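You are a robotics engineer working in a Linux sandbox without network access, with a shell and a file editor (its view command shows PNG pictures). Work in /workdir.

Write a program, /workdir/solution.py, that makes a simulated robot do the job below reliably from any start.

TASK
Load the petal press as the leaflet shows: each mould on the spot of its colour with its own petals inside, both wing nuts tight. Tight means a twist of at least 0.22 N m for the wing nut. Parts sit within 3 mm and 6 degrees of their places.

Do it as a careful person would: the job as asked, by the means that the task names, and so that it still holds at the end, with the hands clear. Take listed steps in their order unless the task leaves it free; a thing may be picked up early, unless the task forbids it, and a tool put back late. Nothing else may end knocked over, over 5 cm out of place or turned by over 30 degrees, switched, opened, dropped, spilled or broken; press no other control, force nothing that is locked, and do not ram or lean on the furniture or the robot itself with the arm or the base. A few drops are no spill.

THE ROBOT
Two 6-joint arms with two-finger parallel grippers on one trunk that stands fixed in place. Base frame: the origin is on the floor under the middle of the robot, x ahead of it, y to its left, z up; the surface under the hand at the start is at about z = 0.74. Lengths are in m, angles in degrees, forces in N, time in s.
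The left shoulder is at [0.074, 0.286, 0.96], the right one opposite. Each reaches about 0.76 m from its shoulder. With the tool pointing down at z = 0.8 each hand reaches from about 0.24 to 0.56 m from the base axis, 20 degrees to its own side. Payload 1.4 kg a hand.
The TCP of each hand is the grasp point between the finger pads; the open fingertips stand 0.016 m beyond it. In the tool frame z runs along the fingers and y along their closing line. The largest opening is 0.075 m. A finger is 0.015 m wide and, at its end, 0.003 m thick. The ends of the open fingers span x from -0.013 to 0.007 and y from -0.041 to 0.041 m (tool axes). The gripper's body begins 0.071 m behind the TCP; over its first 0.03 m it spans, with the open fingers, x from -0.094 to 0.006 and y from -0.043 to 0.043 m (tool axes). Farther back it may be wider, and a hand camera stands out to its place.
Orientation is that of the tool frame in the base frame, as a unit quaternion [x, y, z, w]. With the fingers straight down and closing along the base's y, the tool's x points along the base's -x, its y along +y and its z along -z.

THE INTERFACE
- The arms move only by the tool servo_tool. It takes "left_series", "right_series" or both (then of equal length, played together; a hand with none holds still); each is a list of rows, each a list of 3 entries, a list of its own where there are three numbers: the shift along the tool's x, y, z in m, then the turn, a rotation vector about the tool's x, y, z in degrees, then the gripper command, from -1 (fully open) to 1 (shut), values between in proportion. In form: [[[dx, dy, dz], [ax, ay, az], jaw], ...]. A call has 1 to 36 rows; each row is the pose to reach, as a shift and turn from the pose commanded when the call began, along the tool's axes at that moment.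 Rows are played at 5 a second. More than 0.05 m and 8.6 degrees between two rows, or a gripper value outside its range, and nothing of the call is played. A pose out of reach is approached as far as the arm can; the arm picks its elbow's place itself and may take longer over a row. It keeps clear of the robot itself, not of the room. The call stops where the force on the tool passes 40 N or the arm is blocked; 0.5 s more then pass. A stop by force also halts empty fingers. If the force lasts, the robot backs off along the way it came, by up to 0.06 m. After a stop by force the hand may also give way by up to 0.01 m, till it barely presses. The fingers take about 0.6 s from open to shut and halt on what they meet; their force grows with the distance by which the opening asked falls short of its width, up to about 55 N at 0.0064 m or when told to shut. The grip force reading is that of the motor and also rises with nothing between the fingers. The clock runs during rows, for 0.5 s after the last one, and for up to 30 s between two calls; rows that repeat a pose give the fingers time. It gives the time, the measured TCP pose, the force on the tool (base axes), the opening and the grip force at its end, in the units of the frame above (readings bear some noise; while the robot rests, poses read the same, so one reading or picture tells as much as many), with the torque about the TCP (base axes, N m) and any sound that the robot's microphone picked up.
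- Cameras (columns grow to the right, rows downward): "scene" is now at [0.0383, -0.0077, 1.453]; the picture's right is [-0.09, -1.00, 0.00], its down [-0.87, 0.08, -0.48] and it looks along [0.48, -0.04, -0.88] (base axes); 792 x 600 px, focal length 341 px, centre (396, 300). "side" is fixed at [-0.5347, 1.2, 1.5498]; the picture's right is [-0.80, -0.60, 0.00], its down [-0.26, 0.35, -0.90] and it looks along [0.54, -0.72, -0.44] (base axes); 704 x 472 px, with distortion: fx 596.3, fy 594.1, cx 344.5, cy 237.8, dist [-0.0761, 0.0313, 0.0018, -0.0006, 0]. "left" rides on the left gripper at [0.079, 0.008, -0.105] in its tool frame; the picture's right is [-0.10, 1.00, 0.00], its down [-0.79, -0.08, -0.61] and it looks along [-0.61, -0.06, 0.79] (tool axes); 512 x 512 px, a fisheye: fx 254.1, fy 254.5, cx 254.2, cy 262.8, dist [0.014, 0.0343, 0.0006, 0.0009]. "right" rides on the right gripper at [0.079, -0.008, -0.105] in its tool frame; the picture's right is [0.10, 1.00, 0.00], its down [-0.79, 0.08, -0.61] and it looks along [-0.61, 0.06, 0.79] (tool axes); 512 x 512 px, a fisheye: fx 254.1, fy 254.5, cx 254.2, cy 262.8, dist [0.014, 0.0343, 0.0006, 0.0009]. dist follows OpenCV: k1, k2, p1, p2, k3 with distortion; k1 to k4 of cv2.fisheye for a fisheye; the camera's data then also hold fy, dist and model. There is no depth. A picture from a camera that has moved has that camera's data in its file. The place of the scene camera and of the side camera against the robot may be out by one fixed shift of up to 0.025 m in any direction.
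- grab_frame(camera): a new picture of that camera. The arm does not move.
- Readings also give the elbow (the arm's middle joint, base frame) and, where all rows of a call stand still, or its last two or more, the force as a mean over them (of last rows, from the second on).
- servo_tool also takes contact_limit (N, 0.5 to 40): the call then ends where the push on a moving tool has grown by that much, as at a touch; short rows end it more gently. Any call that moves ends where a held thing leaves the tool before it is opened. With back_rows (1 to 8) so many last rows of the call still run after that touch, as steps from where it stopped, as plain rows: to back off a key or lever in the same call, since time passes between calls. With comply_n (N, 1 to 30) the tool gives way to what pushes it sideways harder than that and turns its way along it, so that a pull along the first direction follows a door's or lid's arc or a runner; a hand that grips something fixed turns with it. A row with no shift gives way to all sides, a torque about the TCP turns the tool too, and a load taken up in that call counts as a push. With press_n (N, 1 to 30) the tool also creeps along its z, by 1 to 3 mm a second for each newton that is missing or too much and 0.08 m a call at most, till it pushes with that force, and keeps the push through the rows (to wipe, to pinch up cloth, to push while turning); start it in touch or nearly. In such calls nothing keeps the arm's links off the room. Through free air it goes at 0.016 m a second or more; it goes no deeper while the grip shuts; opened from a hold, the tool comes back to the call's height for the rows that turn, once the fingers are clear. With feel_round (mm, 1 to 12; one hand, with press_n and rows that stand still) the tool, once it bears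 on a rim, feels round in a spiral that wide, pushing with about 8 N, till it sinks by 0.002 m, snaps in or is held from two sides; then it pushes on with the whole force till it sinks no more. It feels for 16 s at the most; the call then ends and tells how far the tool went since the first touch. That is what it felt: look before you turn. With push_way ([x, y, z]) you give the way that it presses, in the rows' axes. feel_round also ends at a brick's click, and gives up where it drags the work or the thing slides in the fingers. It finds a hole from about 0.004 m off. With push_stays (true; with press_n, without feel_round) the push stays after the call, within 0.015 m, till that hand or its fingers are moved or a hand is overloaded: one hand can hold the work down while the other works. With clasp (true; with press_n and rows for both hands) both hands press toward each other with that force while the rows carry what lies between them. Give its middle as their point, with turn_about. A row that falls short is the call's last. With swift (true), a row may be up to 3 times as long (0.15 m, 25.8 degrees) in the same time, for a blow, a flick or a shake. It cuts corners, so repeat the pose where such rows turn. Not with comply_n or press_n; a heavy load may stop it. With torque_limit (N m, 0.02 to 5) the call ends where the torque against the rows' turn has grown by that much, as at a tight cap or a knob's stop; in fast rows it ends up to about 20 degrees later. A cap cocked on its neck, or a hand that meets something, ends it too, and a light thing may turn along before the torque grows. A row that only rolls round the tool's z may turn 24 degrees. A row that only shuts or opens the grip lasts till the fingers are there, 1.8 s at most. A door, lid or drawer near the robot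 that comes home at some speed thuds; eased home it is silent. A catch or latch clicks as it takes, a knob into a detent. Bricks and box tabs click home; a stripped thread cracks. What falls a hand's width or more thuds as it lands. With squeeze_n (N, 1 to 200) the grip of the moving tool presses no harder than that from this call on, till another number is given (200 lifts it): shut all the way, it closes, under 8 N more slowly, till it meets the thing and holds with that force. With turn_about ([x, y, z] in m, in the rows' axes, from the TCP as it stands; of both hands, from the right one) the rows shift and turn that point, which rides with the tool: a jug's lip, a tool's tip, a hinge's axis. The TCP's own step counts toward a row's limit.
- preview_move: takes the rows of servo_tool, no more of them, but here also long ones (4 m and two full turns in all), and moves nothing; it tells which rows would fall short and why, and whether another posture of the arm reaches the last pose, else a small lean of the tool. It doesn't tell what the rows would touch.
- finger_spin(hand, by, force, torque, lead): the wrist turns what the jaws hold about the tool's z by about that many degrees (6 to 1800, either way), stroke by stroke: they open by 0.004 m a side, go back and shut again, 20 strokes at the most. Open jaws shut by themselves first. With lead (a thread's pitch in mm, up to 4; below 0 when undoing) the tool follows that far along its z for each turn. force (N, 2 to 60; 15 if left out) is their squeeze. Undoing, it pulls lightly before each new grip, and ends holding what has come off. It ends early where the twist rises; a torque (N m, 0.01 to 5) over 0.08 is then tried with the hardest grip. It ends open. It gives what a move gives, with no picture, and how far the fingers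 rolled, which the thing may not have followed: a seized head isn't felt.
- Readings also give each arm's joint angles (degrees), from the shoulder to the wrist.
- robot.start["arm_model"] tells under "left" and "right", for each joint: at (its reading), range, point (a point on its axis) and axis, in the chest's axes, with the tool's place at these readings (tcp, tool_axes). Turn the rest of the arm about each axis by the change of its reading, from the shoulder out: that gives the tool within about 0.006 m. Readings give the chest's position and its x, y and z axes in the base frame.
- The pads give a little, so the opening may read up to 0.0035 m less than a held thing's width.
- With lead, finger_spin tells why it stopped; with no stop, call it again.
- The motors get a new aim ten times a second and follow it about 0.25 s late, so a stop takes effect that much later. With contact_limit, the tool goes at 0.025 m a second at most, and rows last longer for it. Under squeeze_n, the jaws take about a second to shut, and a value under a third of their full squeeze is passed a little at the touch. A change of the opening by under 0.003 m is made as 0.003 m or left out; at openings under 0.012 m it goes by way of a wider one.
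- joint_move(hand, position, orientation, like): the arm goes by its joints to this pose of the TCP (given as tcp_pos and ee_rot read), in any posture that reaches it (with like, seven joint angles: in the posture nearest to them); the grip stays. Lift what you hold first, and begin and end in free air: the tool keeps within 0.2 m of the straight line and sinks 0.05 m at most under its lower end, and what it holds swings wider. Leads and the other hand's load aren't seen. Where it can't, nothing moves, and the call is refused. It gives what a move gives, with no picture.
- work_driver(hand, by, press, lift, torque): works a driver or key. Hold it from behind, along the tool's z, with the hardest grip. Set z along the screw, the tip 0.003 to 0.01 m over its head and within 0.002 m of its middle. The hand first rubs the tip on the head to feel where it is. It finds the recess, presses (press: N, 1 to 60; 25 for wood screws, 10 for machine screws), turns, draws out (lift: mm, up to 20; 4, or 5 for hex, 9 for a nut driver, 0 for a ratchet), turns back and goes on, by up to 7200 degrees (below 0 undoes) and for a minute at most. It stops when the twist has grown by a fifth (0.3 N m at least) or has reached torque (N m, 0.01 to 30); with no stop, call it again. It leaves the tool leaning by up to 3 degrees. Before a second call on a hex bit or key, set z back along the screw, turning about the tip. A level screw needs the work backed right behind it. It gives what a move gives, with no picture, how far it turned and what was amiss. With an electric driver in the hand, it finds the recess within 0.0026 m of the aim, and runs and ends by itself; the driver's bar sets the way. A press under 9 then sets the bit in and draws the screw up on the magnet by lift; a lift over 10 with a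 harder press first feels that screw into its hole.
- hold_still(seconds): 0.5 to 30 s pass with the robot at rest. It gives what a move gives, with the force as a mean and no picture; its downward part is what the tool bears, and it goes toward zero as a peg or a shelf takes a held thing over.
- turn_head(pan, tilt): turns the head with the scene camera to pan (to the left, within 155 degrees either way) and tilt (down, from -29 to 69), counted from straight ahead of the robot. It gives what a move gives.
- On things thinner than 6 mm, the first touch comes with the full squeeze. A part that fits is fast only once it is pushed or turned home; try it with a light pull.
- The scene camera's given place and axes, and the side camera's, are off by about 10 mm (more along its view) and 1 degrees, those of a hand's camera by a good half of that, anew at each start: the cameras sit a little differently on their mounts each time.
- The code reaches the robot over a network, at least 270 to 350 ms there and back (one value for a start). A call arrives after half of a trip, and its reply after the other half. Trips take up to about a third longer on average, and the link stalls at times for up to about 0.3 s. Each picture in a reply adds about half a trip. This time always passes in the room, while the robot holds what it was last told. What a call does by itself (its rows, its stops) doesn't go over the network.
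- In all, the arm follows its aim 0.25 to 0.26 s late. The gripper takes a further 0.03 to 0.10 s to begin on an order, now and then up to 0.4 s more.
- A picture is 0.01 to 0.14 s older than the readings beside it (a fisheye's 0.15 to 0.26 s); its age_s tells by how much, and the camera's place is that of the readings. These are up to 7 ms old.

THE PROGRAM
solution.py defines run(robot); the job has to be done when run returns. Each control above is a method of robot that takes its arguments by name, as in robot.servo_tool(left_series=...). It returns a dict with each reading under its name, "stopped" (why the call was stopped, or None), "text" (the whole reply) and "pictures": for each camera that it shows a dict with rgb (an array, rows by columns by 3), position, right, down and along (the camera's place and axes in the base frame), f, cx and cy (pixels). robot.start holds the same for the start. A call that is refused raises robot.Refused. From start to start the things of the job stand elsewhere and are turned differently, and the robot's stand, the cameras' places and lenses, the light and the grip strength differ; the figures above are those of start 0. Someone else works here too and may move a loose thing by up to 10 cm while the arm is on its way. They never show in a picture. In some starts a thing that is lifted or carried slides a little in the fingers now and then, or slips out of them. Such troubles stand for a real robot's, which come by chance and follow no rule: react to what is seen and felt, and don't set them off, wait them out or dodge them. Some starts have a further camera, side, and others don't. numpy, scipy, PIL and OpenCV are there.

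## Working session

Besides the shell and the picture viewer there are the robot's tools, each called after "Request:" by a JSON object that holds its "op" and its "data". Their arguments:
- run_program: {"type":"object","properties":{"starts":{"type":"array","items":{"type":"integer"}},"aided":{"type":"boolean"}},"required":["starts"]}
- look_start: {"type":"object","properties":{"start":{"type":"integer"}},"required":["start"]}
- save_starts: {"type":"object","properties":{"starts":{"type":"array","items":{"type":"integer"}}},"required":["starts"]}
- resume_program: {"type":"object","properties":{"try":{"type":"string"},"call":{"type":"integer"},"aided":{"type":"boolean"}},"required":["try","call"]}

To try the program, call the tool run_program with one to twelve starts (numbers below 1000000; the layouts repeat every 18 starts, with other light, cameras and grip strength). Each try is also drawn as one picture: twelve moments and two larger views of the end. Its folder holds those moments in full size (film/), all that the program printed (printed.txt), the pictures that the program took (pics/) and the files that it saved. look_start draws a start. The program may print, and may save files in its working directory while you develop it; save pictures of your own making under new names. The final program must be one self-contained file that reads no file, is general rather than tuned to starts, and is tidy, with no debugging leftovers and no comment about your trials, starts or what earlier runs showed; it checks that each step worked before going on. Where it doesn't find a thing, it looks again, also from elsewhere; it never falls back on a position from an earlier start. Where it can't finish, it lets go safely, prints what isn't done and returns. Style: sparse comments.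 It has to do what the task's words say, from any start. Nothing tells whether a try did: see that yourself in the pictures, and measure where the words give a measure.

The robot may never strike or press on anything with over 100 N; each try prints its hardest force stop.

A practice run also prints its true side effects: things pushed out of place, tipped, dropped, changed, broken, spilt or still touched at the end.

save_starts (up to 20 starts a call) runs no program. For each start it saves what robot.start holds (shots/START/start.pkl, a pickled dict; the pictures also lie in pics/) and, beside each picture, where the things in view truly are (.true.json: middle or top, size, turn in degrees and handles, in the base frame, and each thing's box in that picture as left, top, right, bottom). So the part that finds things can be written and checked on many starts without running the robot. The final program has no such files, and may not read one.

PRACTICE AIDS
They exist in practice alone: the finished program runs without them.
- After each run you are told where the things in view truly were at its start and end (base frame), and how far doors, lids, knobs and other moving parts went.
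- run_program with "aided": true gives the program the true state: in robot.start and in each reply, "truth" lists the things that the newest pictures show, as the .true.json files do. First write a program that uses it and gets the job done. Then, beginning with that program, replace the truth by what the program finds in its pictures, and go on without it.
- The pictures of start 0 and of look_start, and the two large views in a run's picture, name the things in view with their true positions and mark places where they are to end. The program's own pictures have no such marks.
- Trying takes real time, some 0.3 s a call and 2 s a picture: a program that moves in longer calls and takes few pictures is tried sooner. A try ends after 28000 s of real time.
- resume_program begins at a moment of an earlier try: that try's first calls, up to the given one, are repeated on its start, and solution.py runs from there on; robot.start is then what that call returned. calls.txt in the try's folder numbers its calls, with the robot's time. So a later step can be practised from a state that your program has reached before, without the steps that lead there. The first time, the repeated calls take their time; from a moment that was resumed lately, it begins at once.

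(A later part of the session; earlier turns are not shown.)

View /workdir/a.png

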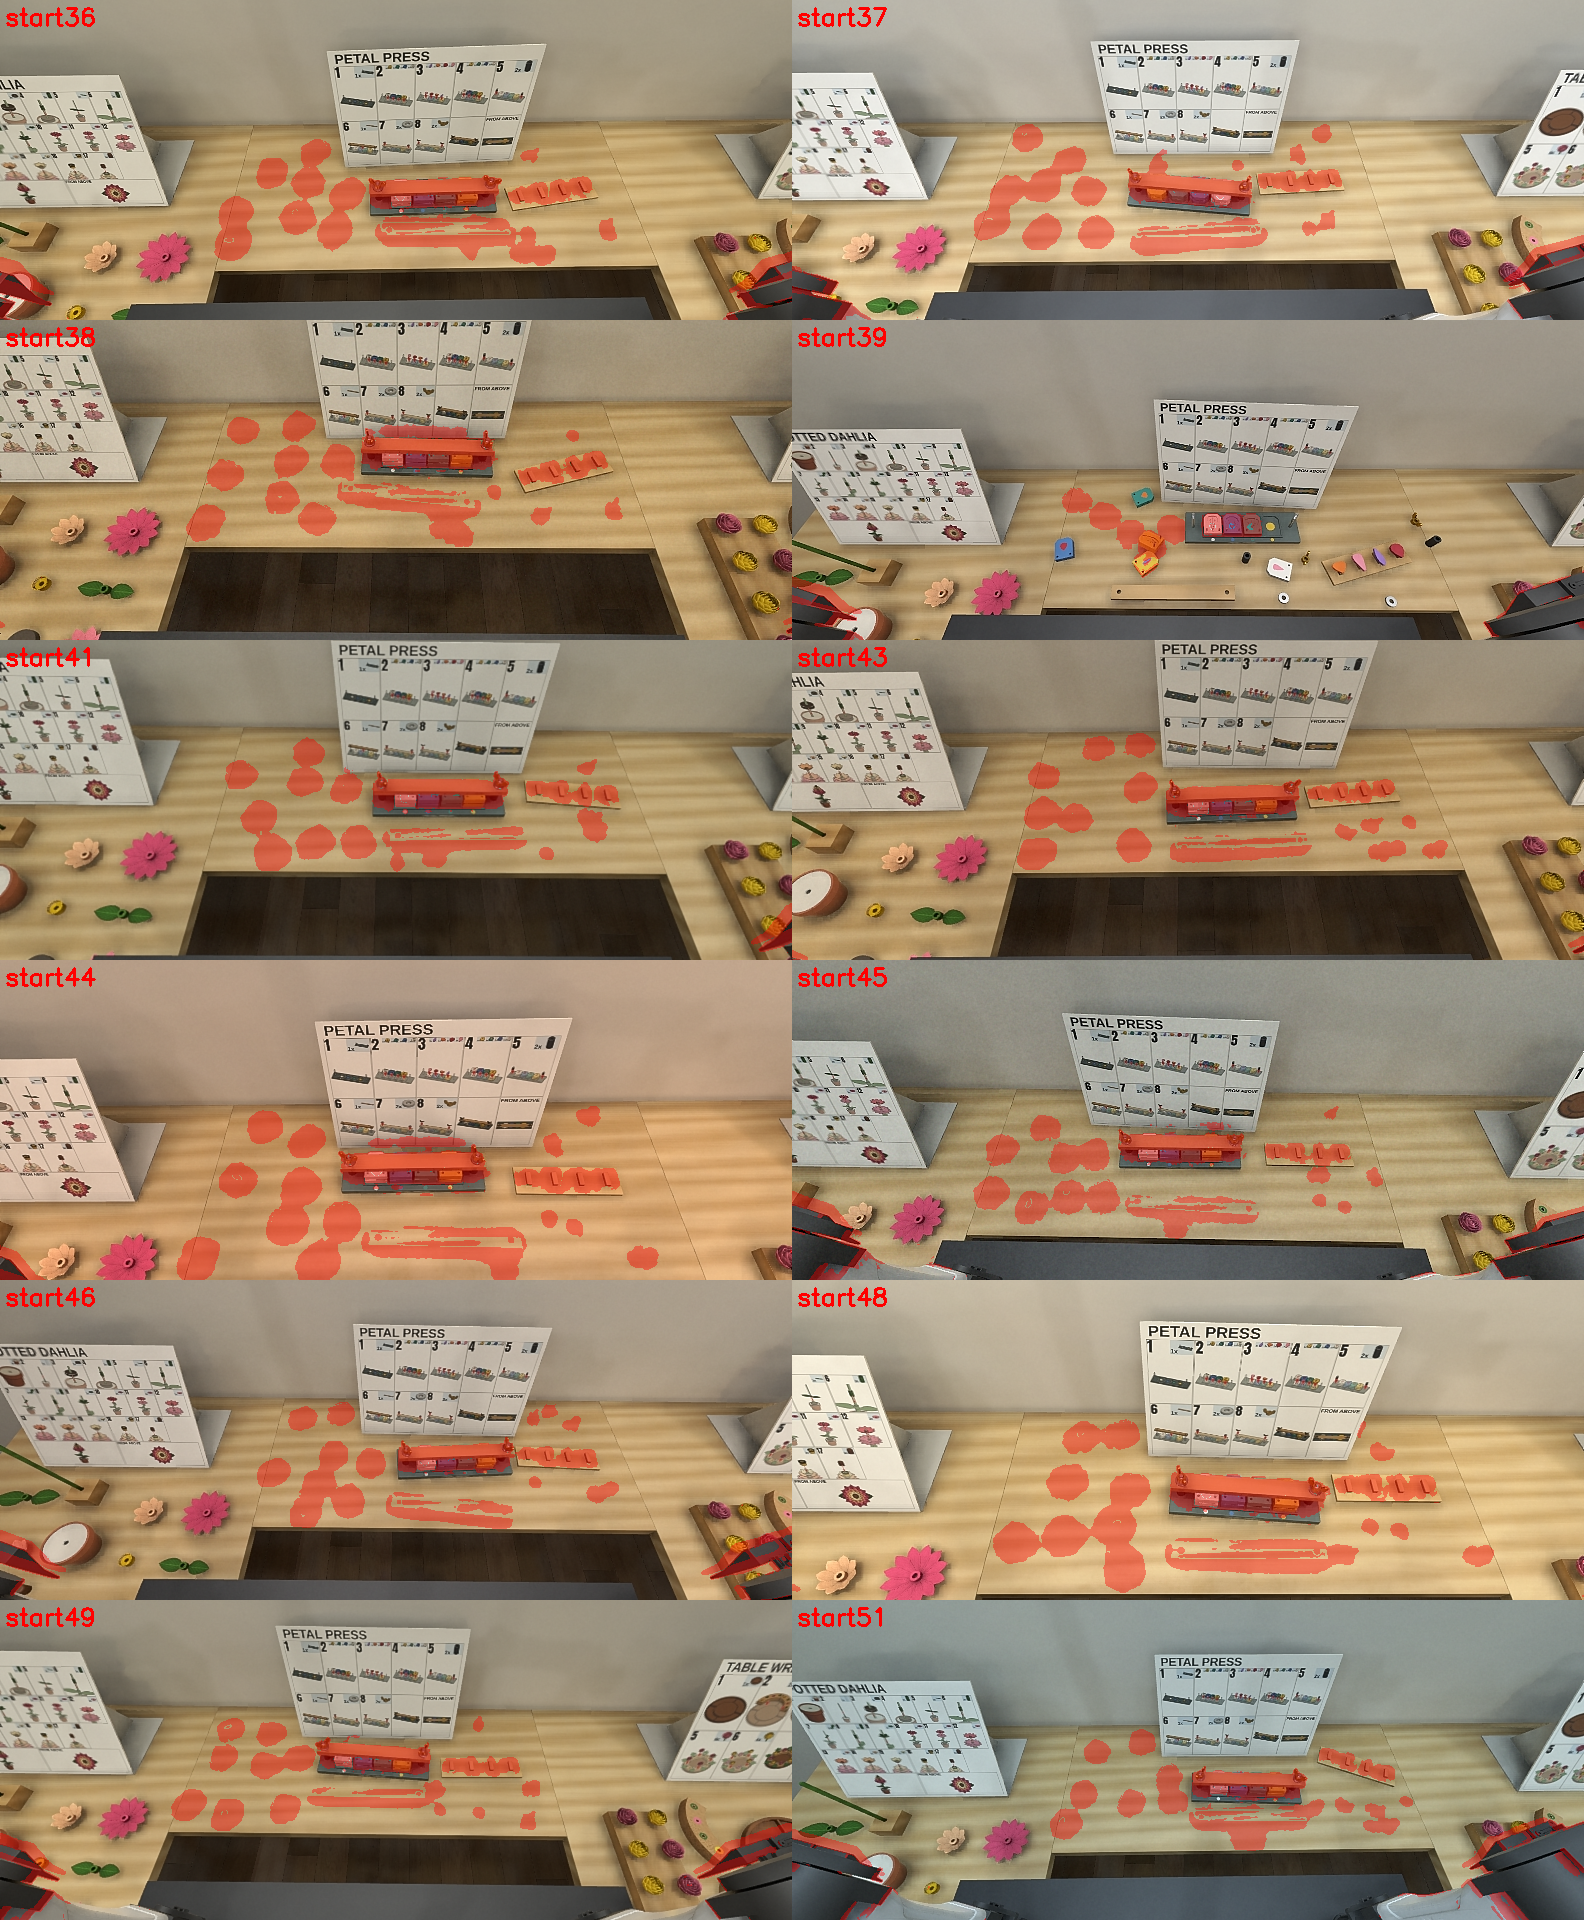

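```bash
cd /workdir && cat src/arm.py src/bench.py src/plan.py
```

```text
# ---------------------------------------------------------------- the arms

class Trouble(Exception):
    """A step did not work out; the caller looks again and tries anew."""


class Arm:
    """Works in true poses: the differences from the motors' readings are learnt from the hand's pictures."""
    FRICTION = np.radians([0.22, 0.7, -0.55, 0.65, 0.55, 0.42])
    STIFFNESS = np.array([80, 80, 80, 10, 10, 10.0])
    SHAKE = [a * (-1) ** i for i, a in enumerate(np.linspace(3, 1, 10))] + [0]
    OFFSET, PLAY, TOOL, ROOT, SAG = slice(0, 6), slice(6, 12), slice(12, 18), slice(18, 21), slice(21, 25)
    FINGERS = [(side, finger_shape(side), finger_shape(side, 1.0)) for side in (1, -1)]
    SKIN = np.array([2.1, 0.2, -4]) * MM
    PALM = palm_shape()
    WIDE = 0.075

    def __init__(self, world, robot, name):
        self.world, self.robot, self.name = world, robot, name
        self.chain = Chain(1 if name == "left" else -1)
        self.ready, self.rest = (np.radians([swing * self.chain.side, -5, 110, 75, 0, 0]) for swing in (0, 75))
        self.at = world.claim(self, 25)
        self.theta = np.zeros(25)
        world.reset(self.at, np.r_[np.radians([0.7, 0.9, 1.2, 2.4, 1.8, 1.6] + [0.13] * 6), sigmas(0.7, 1.2, 0.4, 0.4),
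                                   0.012, 0.005, 0.005, np.radians([0.6, 0.8, 1, 0.4])])
        self.bias = np.zeros(6)
        self.opening, self.holding, self.parked, self.other = self.WIDE, None, False, None
        self.camera = Body(world, name + " camera")
        self.fingers = [Body(world, "finger", "finger", shape) for _, shape, _ in self.FINGERS]
        self.screens = [(f[2], finger) for f, finger in zip(self.FINGERS, self.fingers)] + [(self.PALM, self)]
        self.q = self.goal = self.chain.joints(robot.start[name + "_joint angles"])
        self.read(robot.start)
        mount = inv(self.chain.fk(self.q)) @ camera_pose(robot.start["pictures"][name])
        self.camera.put(self.pose() @ mount, sigmas(4.5, 4.5, 0.4, 0.4), self)

    def errors(self, q, theta):
        fore = q[..., 1] + q[..., 2]
        load = np.stack([np.sin(q[..., 1]) + 0.75 * np.sin(fore) - 1.1, np.sin(fore) - 0.8,
                         np.sin(fore + q[..., 3]), np.sin(q[..., 4])], -1)
        error = np.zeros_like(q) + theta[self.OFFSET] + theta[self.PLAY]
        error[..., 1:5] += load * theta[self.SAG]
        return error

    def pose(self, x=None, q=None):
        theta = self.theta if x is None else self.theta + x[self.at]
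        q = self.q if q is None else q
        return shifted(self.chain.fk(q + self.errors(q, theta)) @ twist(theta[self.TOOL]), theta[self.ROOT])

    def link(self):
        J, R = self.chain.jacobian(self.q + self.errors(self.q, self.theta)), self.pose()[:3, :3]
        own = J @ np.array([self.errors(self.q, e) for e in np.eye(25)]).T
        own[:, self.TOOL] = np.kron(np.eye(2), R)
        own[:3, self.ROOT] = np.eye(3)
        L = np.zeros((6, len(self.world.P)))
        L[:, self.at] = own
        return L

    def absorb(self, x):
        self.theta += x[self.at]

    def solve(self, T):
        """The readings at which the tool truly has these poses, and their margin to the joints' limits."""
        q = self.chain.ik(shifted(T, -self.theta[self.ROOT]) @ inv(twist(self.theta[self.TOOL])))[0]
        q = q - self.errors(q - self.errors(q, self.theta), self.theta)
        return q, self.chain.margin(q)

    def near(self, T, margin=2 * DEG):
        """Joint angles for a pose, leant and drawn in as little as the arm's reach asks."""
        out = unit((T[:3, 3] - self.chain.root) * (1, 1, 0))
        steps = grid(np.radians(np.arange(-30, 42, 1.5)), np.arange(0, 0.2, 0.01))
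        steps = steps[np.argsort(abs(steps[:, 0]) + 12 * steps[:, 1], kind="stable")]
        leans = Rotation.from_rotvec(steps[:, :1] * np.cross(out, UP)).as_matrix()
        q, room = self.solve(pose(leans @ T[:3, :3], T[:3, 3] - steps[:, 1:] * out))
        q[:, 5] = np.clip(q[:, 5], self.chain.LOW[5] + 1.01 * margin, self.chain.HIGH[5] - 1.01 * margin)
        fits = np.nonzero(self.chain.margin(q) >= margin)[0]
        if not len(fits):
            raise Trouble("out of reach")
        return q[fits[0]]

    def read(self, reply):
        """Fuses the rounded readings of joints, tool and elbow into finer joint angles."""
        self.reply, name = reply, self.name
        q = self.chain.joints(reply[name + "_joint angles"])
        T, points, axes = self.chain.frames(q)
        J, elbow = self.chain.jacobian(q), np.zeros((3, 6))
        elbow[:, :2] = np.cross(axes[:2], points[2] - points[:2]).T
        turn = rotvec(Rotation.from_quat(reply[name + "_ee_rot"]).as_matrix() @ T[:3, :3].T)
        A = np.r_[np.eye(6) / 5, J[:3], J[3:] / 8, elbow / 2]
        b = np.r_[np.zeros(6), reply[name + "_tcp_pos"] - T[:3, 3], turn / 8, (reply[name + "_elbow"] - points[2]) / 2]
        q = q + np.linalg.lstsq(A, b, rcond=None)[0]
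        travel, self.q = norm(q - self.q), q
        self.world.fade(self.at[self.PLAY], 0.7 * math.exp(-travel / 0.3), 0.13 * DEG)
        self.world.loosen(self.at[self.ROOT], 0.3 * MM * math.sqrt(travel))
        self.width = reply[name + "_width"]
        for (side, _, _), finger in zip(self.FINGERS, self.fingers):
            finger.put(self.pose() @ pose(p=self.SKIN + (0, side * self.width / 2, 0)), 1e-5 + np.eye(6)[1] * 1e-4, self)

    def anchor(self, q):
        """A move by the joints, after which the commanded pose is known exactly."""
        T = self.chain.fk(q)
        try:
            reply = self.robot.joint_move(hand=self.name, position=T[:3, 3].tolist(),
                                          orientation=Rotation.from_matrix(T[:3, :3]).as_quat().tolist(),
                                          like=self.chain.reading(q))
        except self.robot.Refused:
            return False
        self.arrive(reply, q)
        return True

    def arrive(self, reply, goal):
        """After a stop, both arms are commanded to where they stand."""
        self.read(reply)
        self.goal = goal
        if reply["stopped"]:
            self.other.read(reply)
            self.goal, self.other.goal = self.q, self.other.q
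            raise Trouble("the %s arm %s" % (self.name, reply["stopped"]))

    def play(self, path, pace=0.04, **options):
        """Runs through joint poses; an entry may be a (pose, opening) pair."""
        steps, last = [], self.goal
        for entry in path:
            q, self.opening = entry if isinstance(entry, tuple) else (entry, self.opening)
            for n in range(1, 500):
                qs = np.linspace(last, q, n + 1)
                Ts = np.array([self.chain.fk(v) for v in qs])
                D = inv(Ts[:-1]) @ Ts[1:]
                if norm(D[:, :3, 3]).max() < pace and norm(rotvec(D[:, :3, :3])).max() < 8.3 * DEG:
                    break
            steps += [(v, T, self.opening) for v, T in zip(qs[1:], Ts[1:])]
            last = q
        self.parked = False
        for k in range(0, len(steps), 36):
            start, rows = inv(self.chain.fk(self.goal)), []
            for _, T, opening in steps[k:k + 36]:
                x = untwist(start @ T)
                rows.append([x[:3].tolist(), np.degrees(x[3:]).tolist(), float(np.clip(1 - 2 * opening / self.WIDE, -1, 1))])
            reply = self.robot.servo_tool(**{self.name + "_series": rows}, **options)
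            self.arrive(reply, steps[k + len(rows) - 1][0])
            if "out of reach" in reply["text"]:
                self.anchor(self.q)

    def settle(self, path):
        """Ends a move by rocking the joints out of their friction, so that they come to rest where they should."""
        self.play([q - self.bias for q in path + [path[-1] + a * self.FRICTION for a in self.SHAKE]])
        note("rest", np.degrees(self.q - path[-1]), (self.pose() - self.pose(q=path[-1]))[:3, 3] / MM)
        self.bias += 0.35 * np.clip(self.q - path[-1], -0.5 * DEG, 0.5 * DEG)

    def line(self, T, back, step):
        return [self.near(shifted(T, s * back), 0.0) for s in np.linspace(1, 0, int(norm(back) / step) + 3)[1:]]

    def glide(self, T, step=6 * MM, start=None):
        """Straight down to a pose, or from a start; trembling keeps the joints from sticking."""
        path = self.line(T, (self.pose() - T)[2, 3] * UP if start is None else (start - T)[:3, 3], step)
        rows = [(q, 2) for q in path] + [(path[-1], a) for a in (2, 1.75, 1.5, 1.25, 1, 0)]
        self.play([q - self.bias + a * (-1) ** i * self.FRICTION for i, (q, a) in enumerate(rows)])

    def press(self, T, step, force):
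        """Steadily down to a pose, with a light push at the end."""
        path = self.led(self.line(T, (self.pose() - T)[2, 3] * UP, step))
        self.play(path + [path[-1] + self.strain(path[-1], T[:3, 3], force * s) for s in (0, 0.5, 1)])

    def rise(self, height):
        path = self.led(self.line(raised(self.pose(), height), -height * UP, 6 * MM))
        self.play(path + path[-1:])

    def jaws(self, opening, **options):
        """Opens or shuts the fingers with the arm slack where it stands."""
        self.play([self.q - self.bias] * 2 + [(self.q - self.bias, opening)] * 3, **options)

    def rates(self, q, point):
        """The twist of a point that rides on the tool, per unit of each joint."""
        return lever(self.chain.jacobian(q + self.errors(q, self.theta)), self.pose(q=q)[:3, 3], point)

    def strain(self, q, point, force, torque=0.0):
        """How far the soft joints have to be aimed beyond q to press down and to twist about the vertical."""
        return self.rates(q, point).T @ (0, 0, -force, 0, 0, torque) / self.STIFFNESS

    def led(self, path):
        """Aims each joint ahead by its friction, so that a steady move follows the path."""
        speed = np.gradient(np.array([self.q, *path]), axis=0)[1:]
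        return list(path + abs(self.FRICTION) * np.clip(speed / (0.08 * DEG), -1, 1) - self.bias)


# ---------------------------------------------------------------- looking

class Bench:
    def __init__(self, robot):
        self.robot, self.world = robot, World()
        self.arms = [Arm(self.world, robot, name) for name in ("left", "right")]
        self.arms[1].other, self.arms[0].other = self.arms
        self.head = Body(self.world, "head camera")
        self.parts = []
        self.base = self.add("base", "base", base_shape(), "slate")
        self.lids = [self.add(c + " lid", "lid", lid_shape(c), c) for c in PAIRS]
        self.lowers = [self.add(c + " lower mould", "lower", lower_shape(c), c) for c in PAIRS]
        self.bar = self.add("clamp bar", "bar", bar_shape(), "beech")
        self.petals = [self.add(c + " petal stack", "petal", petal_shape(c), c) for c in PAIRS.values()]
        self.sleeves, self.washers, self.nuts = (
            [self.add("%s %d" % (kind, i), kind, shape, paint) for i in (1, 2)] for kind, shape, paint in (
                ("sleeve", ring_shape(8.85, HEIGHT["sleeve"], "black", 4.55).done(), "black"),
                ("washer", ring_shape(11.6, HEIGHT["washer"], "steel").done(), "steel"),
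                ("nut", nut_shape(), "brass")))
        self.board = Body(self.world, "petal board", "board", board_shape())
        self.table = self.whole_table = self.from_edge = self.from_tall = self.wall = self.mapped = None
        self.changed = False

    def add(self, name, kind, shape, paint):
        self.parts.append(Body(self.world, name, kind, shape, paint))
        return self.parts[-1]

    def picture(self, camera):
        return View(self.robot.grab_frame(camera=camera)["pictures"][camera])

    # ------------------------------------------------------------ the table

    def map_table(self, top):
        _, label, stats, _ = cv2.connectedComponentsWithStats(opened(top.like("wood") > 0.6, 4 * MM).astype(np.uint8))
        wood = label == 1 + stats[1:, cv2.CC_STAT_AREA].argmax()
        table = distance_from(distance_from(wood | top.covered(solids([self.base]))) > 0.065) > 0.063
        across = top.points[0, :, 1] - self.base.pose()[1, 3]
        self.table = table & (abs(across) < 0.59)
        ends = np.where(wood, top.points[..., 0], 0).max(0)
        back, slope = min((np.percentile((ends - s * across)[abs(across) < 0.6], 85), s) for s in span(0.2, 0.005))
        self.wall = np.array([-1, slope, 0, back - slope * self.base.pose()[1, 3]])

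    def map_clutter(self, top):
        """Finds what is not bare table, and the feet of the leaflets that stand on it."""
        clutter = (top.like("wood") < 0.5) & (distance_from(top.covered(solids([*self.parts, self.board]))) > 6 * MM)
        self.from_edge = distance_from(opened(clutter, 4 * MM))
        pale = (top.hue[2] > math.log(110)) & (top.hue[0] < 0.2) & (top.hue[1] < 0.3)
        ahead = top.points[..., 0] > self.base.pose()[0, 3] - 0.1
        foot = (~np.maximum.accumulate(opened(clutter & pale, 8 * MM) & ahead)).sum(0)
        foot = maximum_filter1d(minimum_filter1d(foot, 25), 25)
        flank = minimum_filter1d(maximum_filter1d(abs(np.roll(foot, 3) - np.roll(foot, -3)), 21), 23) > 5
        tall = (np.arange(CELLS[0])[:, None] >= foot) & ~flank
        self.from_tall = distance_from(tall) - np.cumsum(tall, 0) * CELL
        self.whole_table = np.maximum.accumulate(self.table) & ~tall & (top.points @ self.wall[:3] + self.wall[3] > 0)

    def on_map(self, P):
        """Where these points would be if the head camera had truly been where its first picture said."""
        P = apply(self.mapped @ inv(self.head.pose()), P * (1, 1, 0) + TABLE * UP) - self.mapped[:3, 3]
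        return self.mapped[:3, 3] + P * (TABLE - self.mapped[2, 3]) / P[..., 2:]

    def place_board(self):
        stacks = [(b.pose(), x) for b, x in zip(self.petals, (-26, 78, -78, 26)) if b.known]
        if len(stacks) > 1:
            way, centre = np.polyfit([x * MM for _, x in stacks], [T[:2, 3] for T, _ in stacks], 1)
            self.board.put(flat(*centre, TABLE, math.atan2(way[1], way[0])), sigmas(1.5, 0.05, 0.05, 1))

    def doubt_head(self):
        """All that the head has found shares the error of the head camera's place."""
        eye, own = self.head.pose()[:3, 3], self.head.link()[:, self.head.at]
        F = np.zeros((len(self.world.P), 6))
        F[self.head.at] = np.eye(6)
        for b in (*self.parts, self.board):
            if b.known:
                T = b.pose()
                shift, sight = lever(own, eye, T[:3, 3])[:3], T[:3, 3] - eye
                F[b.at[:3]] = T[:3, :3].T @ (shift - np.outer(sight / sight[2], shift[2]))
                F[b.at[5]] = own[5]
        self.world.P += F * sigmas(14, 18, 0.9, 0.9) ** 2 @ F.T
        self.mapped = self.head.pose()

    # ------------------------------------------------------------ finding parts

    def seek(self, top, body, least, screens=()):
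        """Searches the free table, and also on top of other things near where the part was last seen."""
        others = [b for b in self.parts if b is not body and b.parent is not body]
< truncated lines 272-385 >
..., body.support, least, match.x[body.at] / sigma)
        if body.support > least and norm(match.x[body.at] / sigma) < 6:
            self.world.absorb(match.x, match.P)
            body.sure = True
            return True
        body.local, body.parent, body.known, self.world.P = before
        return False


# ---------------------------------------------------------------- choosing grips and ways

# In mm: the fingertips over a part's foot, its seat over the plate, and where it starts to engage over its seat.
TIP_HEIGHT = {"lower": 7.5, "petal": 0.8, "lid": 3.5, "sleeve": 20.0, "bar": 3.0, "washer": 0.8, "nut": 1.8}
SEAT = {"lower": 0.0, "petal": 12.0, "lid": 19.0, "sleeve": 0.0, "bar": 34.0, "washer": 48.0, "nut": 54.0}
ENTRY = {"lower": 5.0, "petal": 4.0, "lid": 7.8, "sleeve": 68.0, "bar": 34.0, "washer": 20.0, "nut": 14.0}
LEANS = np.radians([-42, -36, -28, -20, -10, 0, 8, 15, 22, 28, 34, 39, 44, 48])
HUB, WINGS = 16.0, 37.5


class Grip:
    """The tool's pose on a part: the fingers close level, and lean about their closing line.
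    A rough grip, askew or banked, only serves to fetch a part from an awkward place."""

    def __init__(self, body, lean, turn, width, cost=0.0, centre=(0, 0), askew=0.0, bank=0.0):
        half, tip = (FRONT - BACK) / 2, max(TIP_HEIGHT[body.kind], 0.5 + (width / 2 + 4) * math.sin(abs(bank)))
        overlap = HEIGHT[body.kind] - tip
        R = rot_axis(1, -lean) @ DOWN
        along = np.clip(2 * half * math.sin(lean) / overlap, -1, 1) * (half - 2.5) - 2.5 * (body.kind == "sleeve")
        G = pose(R, -R @ ((FRONT + BACK) / 2 + along, 0, TIP - overlap / 3) * MM)
        G[2, 3] -= apply(G, np.array([(FRONT, 0, TIP), (BACK, 0, TIP)]) * MM)[:, 2].min()
        place = flat(centre[0] * MM, centre[1] * MM, tip * MM, turn)
        self.pose = place @ pose(rot_axis(2, askew) @ rot_axis(0, bank)) @ G
        slant = askew * (body.kind != "nut")
        self.square = place @ pose(rot_axis(2, askew - slant)) @ G
        self.lean, self.cost, self.rough, self.narrowest = lean, cost, abs(askew) + 2 * abs(bank), width * MM
        self.width = (width / math.cos(slant) / math.cos(bank) + 19 * abs(slant) + overlap * abs(bank)) * MM


def holds_of(body):
    """Where the fingers may take a part: turn, width, cost and centre."""
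    if body.kind in (*ROUND, "nut"):
        return [(0, {"sleeve": 17.5, "washer": 23.2, "nut": HUB}[body.kind], 0, (0, 0))]
    if body.kind == "bar":
        return [(0, 32, abs(x + 15) / 40, (x, 0)) for x in (0, -20, -45)]
    outline = PETALS[body.paint] if body.kind == "petal" else MOULD
    width, length = np.ptp(outline, axis=0)
    waist = outline[outline[:, 0].argmax(), 1] if body.kind == "petal" else -2
    return [(k * math.pi / 2, *((width, 0.7, (0, waist)) if k % 2 else (length, 0, (0, 0)))) for k in range(4)]


def rough_holds_of(body):
    holds = holds_of(body) + [(math.pi / 2, WINGS, 0, (0, 0))] * (body.kind == "nut")
    skews = (-26, -17, -8, 1, 9, 17, 26) if body.kind in ("lower", "lid", "nut") else (0,)
    banks = {"sleeve": (-24, -12, 12, 24), "washer": (-7, 7), "petal": (), "bar": ()}.get(body.kind, (-9, 0, 9))
    return [(*hold, a * DEG, b * DEG) for hold in holds for a in skews for b in banks
            if abs(a) < 20 or hold[1] in (HUB, 44)]


def twins(body, T, seated=False):
    """The poses that look the same, or serve the same on the press."""
    count = 24 if body.kind in ROUND or (seated and body.kind == "nut") else 2 if body.kind in ("bar", "nut") else 1
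    return T @ pose(rot_axis(2, np.arange(count) * 2 * math.pi / count))


def hand_balls():
    """Balls that cover the hand: centres, radii and the finger that each rides on."""
    rows = [(*p, 0.05 * d, side) for side in (1, -1) for d in (0, 4, 9, 16, 27, 42, 60, 80)
            for p in finger_section(d, side, 0, 3 + d // 16)[0 if d in (0, 27) else 3 + d // 16:]]
    rows += [(*p, 11, 0) for p in grid(np.linspace(-86, 0, 6), np.linspace(-38, 38, 5), [-78])]
    rows += [(*p, 11, 0) for p in grid((-86, 0), (-45, 45), [-105])]
    rows += [(*p, 14, 0) for p in grid((70, 92), (-16, 0, 16), (-120, -100))]
    rows = np.array(rows, float)
    return rows[:, :3] * MM, rows[:, 3] * MM, rows[:, 4]


class Room:
    """Distances to everything but one part; the hand comes straight down, so only the gap sideways counts."""
    POINTS, RADII, SIDES = hand_balls()
    WRIST = np.array([(*p, 15) for p in grid((45, 92), (-19, 19), (-19, 32))] + [(0, 0, 0, 42), (0, 0, 74, 48)]) * MM
    FINGER = finger_shape(1)
    AMPLE = 20 * MM
    LEAFLET_SLOPE = 0.25
    ROBOT_FRONT = 0.168

    def __init__(self, bench, without=(), floor=TABLE, berth=0.009):
        self.bench, self.floor, self.berth, self.blocks, self.posts = bench, floor, berth, [], np.zeros((0, 4))
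        for shape, T in solids(b for b in (*bench.parts, bench.board) if b not in without):
            for _, corners, _ in shape.solids:
                P = apply(T, corners)
                self.blocks.append((P[:, :2].min(0), P.max(0), ConvexHull(P[:, :2]).equations))
                radius = np.ptp(P[:, :2], axis=0).max() / 2
                if radius < 5 * MM:
                    heights = np.arange(P[:, 2].max(), P[:, 2].min(), -15 * MM)
                    self.posts = np.r_[self.posts, [(*P[:, :2].mean(0), z, radius) for z in heights]]

    def gaps(self, P, radii):
        bench, mapped = self.bench, self.bench.on_map(P)
        wall = mapped @ bench.wall[:3] + bench.wall[3] - 6 * MM
        mapped[..., 0] += 3 * MM - self.LEAFLET_SLOPE * (P[..., 2] - TABLE)
        leaflet = bench.from_tall[cell_of(mapped)] - radii
        leaflet = np.maximum(leaflet - self.berth, 0.4 * MM + leaflet / 10) + radii
        gap = np.minimum.reduce([leaflet, wall, P[..., 0] - self.ROBOT_FRONT])
        low = P[..., 2] - radii
        gap[low < self.floor] = -0.05
        least, most = P.reshape(-1, 3).min(0) - 0.03, P.reshape(-1, 3).max(0) + 0.03
        for lo, hi, sides in self.blocks:
            if (hi > least).all() and (lo < most[:2]).all():
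                near = (low < hi[2]) & (abs(P[..., :2] - (lo + hi[:2]) / 2) < (hi[:2] - lo) / 2 + 0.03).all(-1)
                gap[near] = np.minimum(gap[near], (P[near][:, :2] @ sides[:, :2].T + sides[:, 2]).max(-1))
        return np.minimum((gap - radii).min(-1), self.AMPLE)

    def hand(self, arm, T, opening):
        half = (np.zeros(len(T)) + opening)[:, None] / 2
        P = self.POINTS + (half * self.SIDES)[..., None] * (0, 1, 0)
        P = np.concatenate([apply_each(T, P), apply_each(arm.chain.wrist(T), self.WRIST[:, :3])], 1)
        posts = apply_each(inv(T), self.posts[:, :3])
        posts[..., 1] = abs(posts[..., 1]) - half
        return np.minimum(self.gaps(P, np.r_[self.RADII, self.WRIST[:, 3]]),
                          (self.FINGER.gap(posts) - self.posts[:, 3]).min(1, initial=self.AMPLE))

    def part(self, body, T):
        return self.gaps(apply_each(T, body.shape.rows[::4, :3]) + 0.2 * MM * UP, 0.0)

    def laden(self, arm, T):
        if arm.holding is None:
            return self.hand(arm, T, max(arm.width, arm.opening))
        return np.minimum(self.hand(arm, T, arm.width), self.part(arm.holding, T @ arm.holding.local))


def paced(path):
    """The same way in steps small enough for the soft joints to keep to it."""
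    rows = np.r_[0, np.cumsum((abs(np.diff(path, axis=0)) / np.radians([2.4, 2, 3.5, 4, 5, 7])).max(1))]
    steps = np.linspace(0, rows[-1], int(rows[-1]) + 2)[1:]
    return list(np.transpose([np.interp(steps, rows, joint) for joint in np.transpose(path)]))


def route(bench, arm, T):
    """Joint poses that lead to T as low and as straight as is safe."""
    q0, q1 = arm.ready if arm.parked else arm.q, arm.near(T)
    start = arm.pose(q=q0)
    n = int(max(norm((T - start)[:3, 3]) / 0.035, norm(untwist(inv(start) @ T)[3:]) / 0.13, abs(q1 - q0)[5] / 0.2))
    arc = np.linspace(0, math.pi, 3 * n + 3)
    shares = (1 - np.cos(arc)) / 2
    line = np.array([pose(arm.pose(q=q0 + s * (q1 - q0))[:3, :3], (start + s * (T - start))[:3, 3]) for s in shares])
    narrow, wide = (Room(bench, [arm.holding], TABLE + 0.015 * (n > 1), berth) for berth in (-0.005, 0.02))
    dip, lifts, ways = 0.034 if norm((T - start)[:2, 3]) > 0.06 else 0.018, np.arange(0, 0.14, 0.009), []
    for bulge in (0, -0.03, 0.03, -0.06, 0.06, -0.1, -0.15):
        way = shifted(line, np.outer(np.minimum(1, 1.25 * np.sin(arc)), (bulge, 0, 0)))
        gap = narrow.laden(arm, np.concatenate([raised(way, h - dip) for h in lifts]))
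        merit = gap.reshape(len(lifts), -1) - 0.02 * lifts[:, None]
        z = maximum_filter1d(way[:, 2, 3] + lifts[merit.argmax(0)], 3)
        way[:, 2, 3] = np.minimum(np.maximum.accumulate(z), np.maximum.accumulate(z[::-1])[::-1])
        path = [arm.near(P, 4 * DEG) for P in way]
        lack = wide.AMPLE - wide.laden(arm, np.array([raised(arm.pose(q=q), -6 * MM) for q in path]))
        ways.append((norm(lack ** 2) / wide.AMPLE + 0.02 * abs(bulge), path))
        if lack.max() < 2 * MM or n == 0:
            break
    return [arm.ready] * arm.parked + paced([q0, *min(ways, key=lambda w: w[0])[1], q1])


def best_of(costs):
    return np.unravel_index(costs.argmin(), costs.shape)


Move = namedtuple("Move", "cost body arm grip start end final")


class Planner:
    DETOUR = 3.0

    def __init__(self, bench, body, failures=(), holds=None):
        self.bench, self.body, self.room = bench, body, Room(bench, [body])
        self.failures = [move for move in failures if move.body is body]
        self.use([Grip(body, lean, *hold) for hold in holds or holds_of(body) for lean in LEANS])

    def use(self, grips):
        self.grips, self.G = grips, np.array([g.pose for g in grips])
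        self.widths, self.leans, self.extra, self.rough = np.array([(g.width, g.lean, g.cost, g.rough) for g in grips]).T

    def costs(self, arm, poses, seating=False, check=True):
        """The cost of each grip (columns) on the part at each pose (rows)."""
        T = poses[:, None] @ self.G
        rise = (ENTRY[self.body.kind] * seating + 6) * MM
        q, margin = arm.solve(T)
        margin = np.minimum(margin, arm.solve(shifted(T, rise * UP))[1])
        lean = np.where(self.leans > 0, self.leans, -0.8 * self.leans) / DEG
        cost = (lean / (20 if seating else 30)) ** 2 + (5 * DEG / np.maximum(margin, DEG)) ** 2
        cost += (14 / np.maximum(q[..., 2] / DEG - 20, 1)) ** 2
        cost += np.where(self.rough > 0, np.inf if seating else 2 + 6 * self.rough, seating * self.extra)
        for move in self.failures:
            cost += (move.arm is arm) * np.exp(-4 * np.square(self.G - move.grip.pose).sum((1, 2)))
        cost[margin < 2 * DEG] = np.inf
        i, k = np.nonzero(cost < np.inf)
        if check and len(i):
            spares = [3] if seating else [9] if self.body.parent is None else [9, 0]
            T = raised(T[i, k], (6 if self.body.kind == "petal" else 2.5) * MM)
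            gap = np.min([self.room.hand(arm, T, self.widths[k] + s * MM) for s in spares], 0)
            cost[i, k] += np.where(gap > 0.3 * MM, 8 * MM / (0.5 * MM + np.maximum(gap, 0)), np.inf)
        return cost

    def spots(self):
        """Free level places on the table, for a change of grip or of hand."""
        P = grid(np.arange(0.24, 0.58, 0.02), np.arange(-0.48, 0.45, 0.02), [TABLE + 0.5 * MM])
        reach = min(norm(self.body.shape.corners[:, :2]).max(), 0.035)
        free = self.bench.from_edge[cell_of(self.bench.on_map(P))] > reach + 8 * MM
        P = P[free & (self.room.gaps(P[:, None] + at(np.r_[circle(reach), circle(reach / 2)], 0), 0.0) > 4 * MM)]
        return pose(rot_axis(2, np.arange(12) * math.pi / 6), P[:, None] * (1, 1, 0) + TABLE * UP)

    def both(self, poses, **options):
        return np.array([self.costs(arm, poses, **options) for arm in self.bench.arms])

    def plan(self, seat):
        """The best move to the seat, or else to a place from which the seat is easier to reach."""
        body, starts, ends = self.body, twins(self.body, self.body.pose()), twins(self.body, seat, True)
        picks = self.both(starts)
        if picks.min() > 5:
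            self.use(self.grips + [Grip(body, lean, *hold) for hold in rough_holds_of(body) for lean in LEANS])
            picks = self.both(starts)
        places = self.both(ends, seating=True)
        if body.kind == "nut":
            places = np.max([np.roll(places, k, 1) for k in range(5)], 0)
        starts, picks = starts[picks.argmin(1)], picks.min(1)
        ends, places = ends[places.argmin(1)], places.min(1)
        a, k = best_of(picks + places)
        move = Move(picks[a, k] + places[a, k], body, self.bench.arms[a], self.grips[k], starts[a, k], ends[a, k], True)
        if move.cost > picks.min() + places.min() + self.DETOUR + 1:
            keep = np.union1d(np.argsort(picks.min(0))[:24], np.argsort(places.min(0))[:16])
            self.use([self.grips[k] for k in keep])
            move = self.detour(starts[:, keep], picks[:, keep], places[:, keep], move)
        return move

    def detour(self, starts, picks, places, best):
        spots = self.spots().reshape(-1, 4, 4)
        if not len(spots):
            return best
        rough = self.both(spots, check=False)
        put, take = ((rough + c[:, None]).min((0, 2)) for c in (picks, places))
        alike, again = min(12, len(twins(self.body, spots[0]))), places.min() + 3 * self.DETOUR
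        take = np.tile(take.reshape(len(spots) // 12, alike, -1).min(1), alike).ravel()
        hope = put + np.minimum(take, again) + self.DETOUR
        for n in np.argsort(hope)[[k * (k + 6) // 4 for k in range(40) if k * (k + 6) // 4 < len(hope)]]:
            if hope[n] + 1 >= best.cost:
                break
            if self.room.part(self.body, spots[n, None])[0] < 4 * MM:
                continue
            costs = self.both(twins(self.body, spots[n]))
            a, k = best_of(picks + costs[:, 0])
            cost = picks[a, k] + costs[a, 0, k] + min((places + costs.min(1)).min(), again) + self.DETOUR
            if cost < best.cost:
                best = Move(cost, self.body, self.bench.arms[a], self.grips[k], starts[a, k], spots[n], False)
        return best

    def sweep(self):
        """The arm, the lean and the span of headings in which a nut on its stud can best be turned."""
        headings = np.radians(np.arange(-180, 181, 5))
        poses = pose(rot_axis(2, headings), self.body.pose()[:3, 3])
        runs = np.array([self.costs(arm, poses) < 6 for arm in self.bench.arms], int)
        for i in range(1, len(headings)):
            runs[:, i] *= runs[:, i - 1] + 1
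        a, i, k = best_of(25 * abs(self.leans - 15 * DEG) - np.minimum(runs, 39) - 0.01 * runs)
        if runs[a, i, k] < 12:
            raise Trouble("found no way to turn " + self.body.name)
        spare = max(0, runs[a, i, k] - 39) * 2.5 * DEG
        return self.bench.arms[a], self.leans[k], headings[i - runs[a, i, k] + 1] + spare, headings[i] - spare
```

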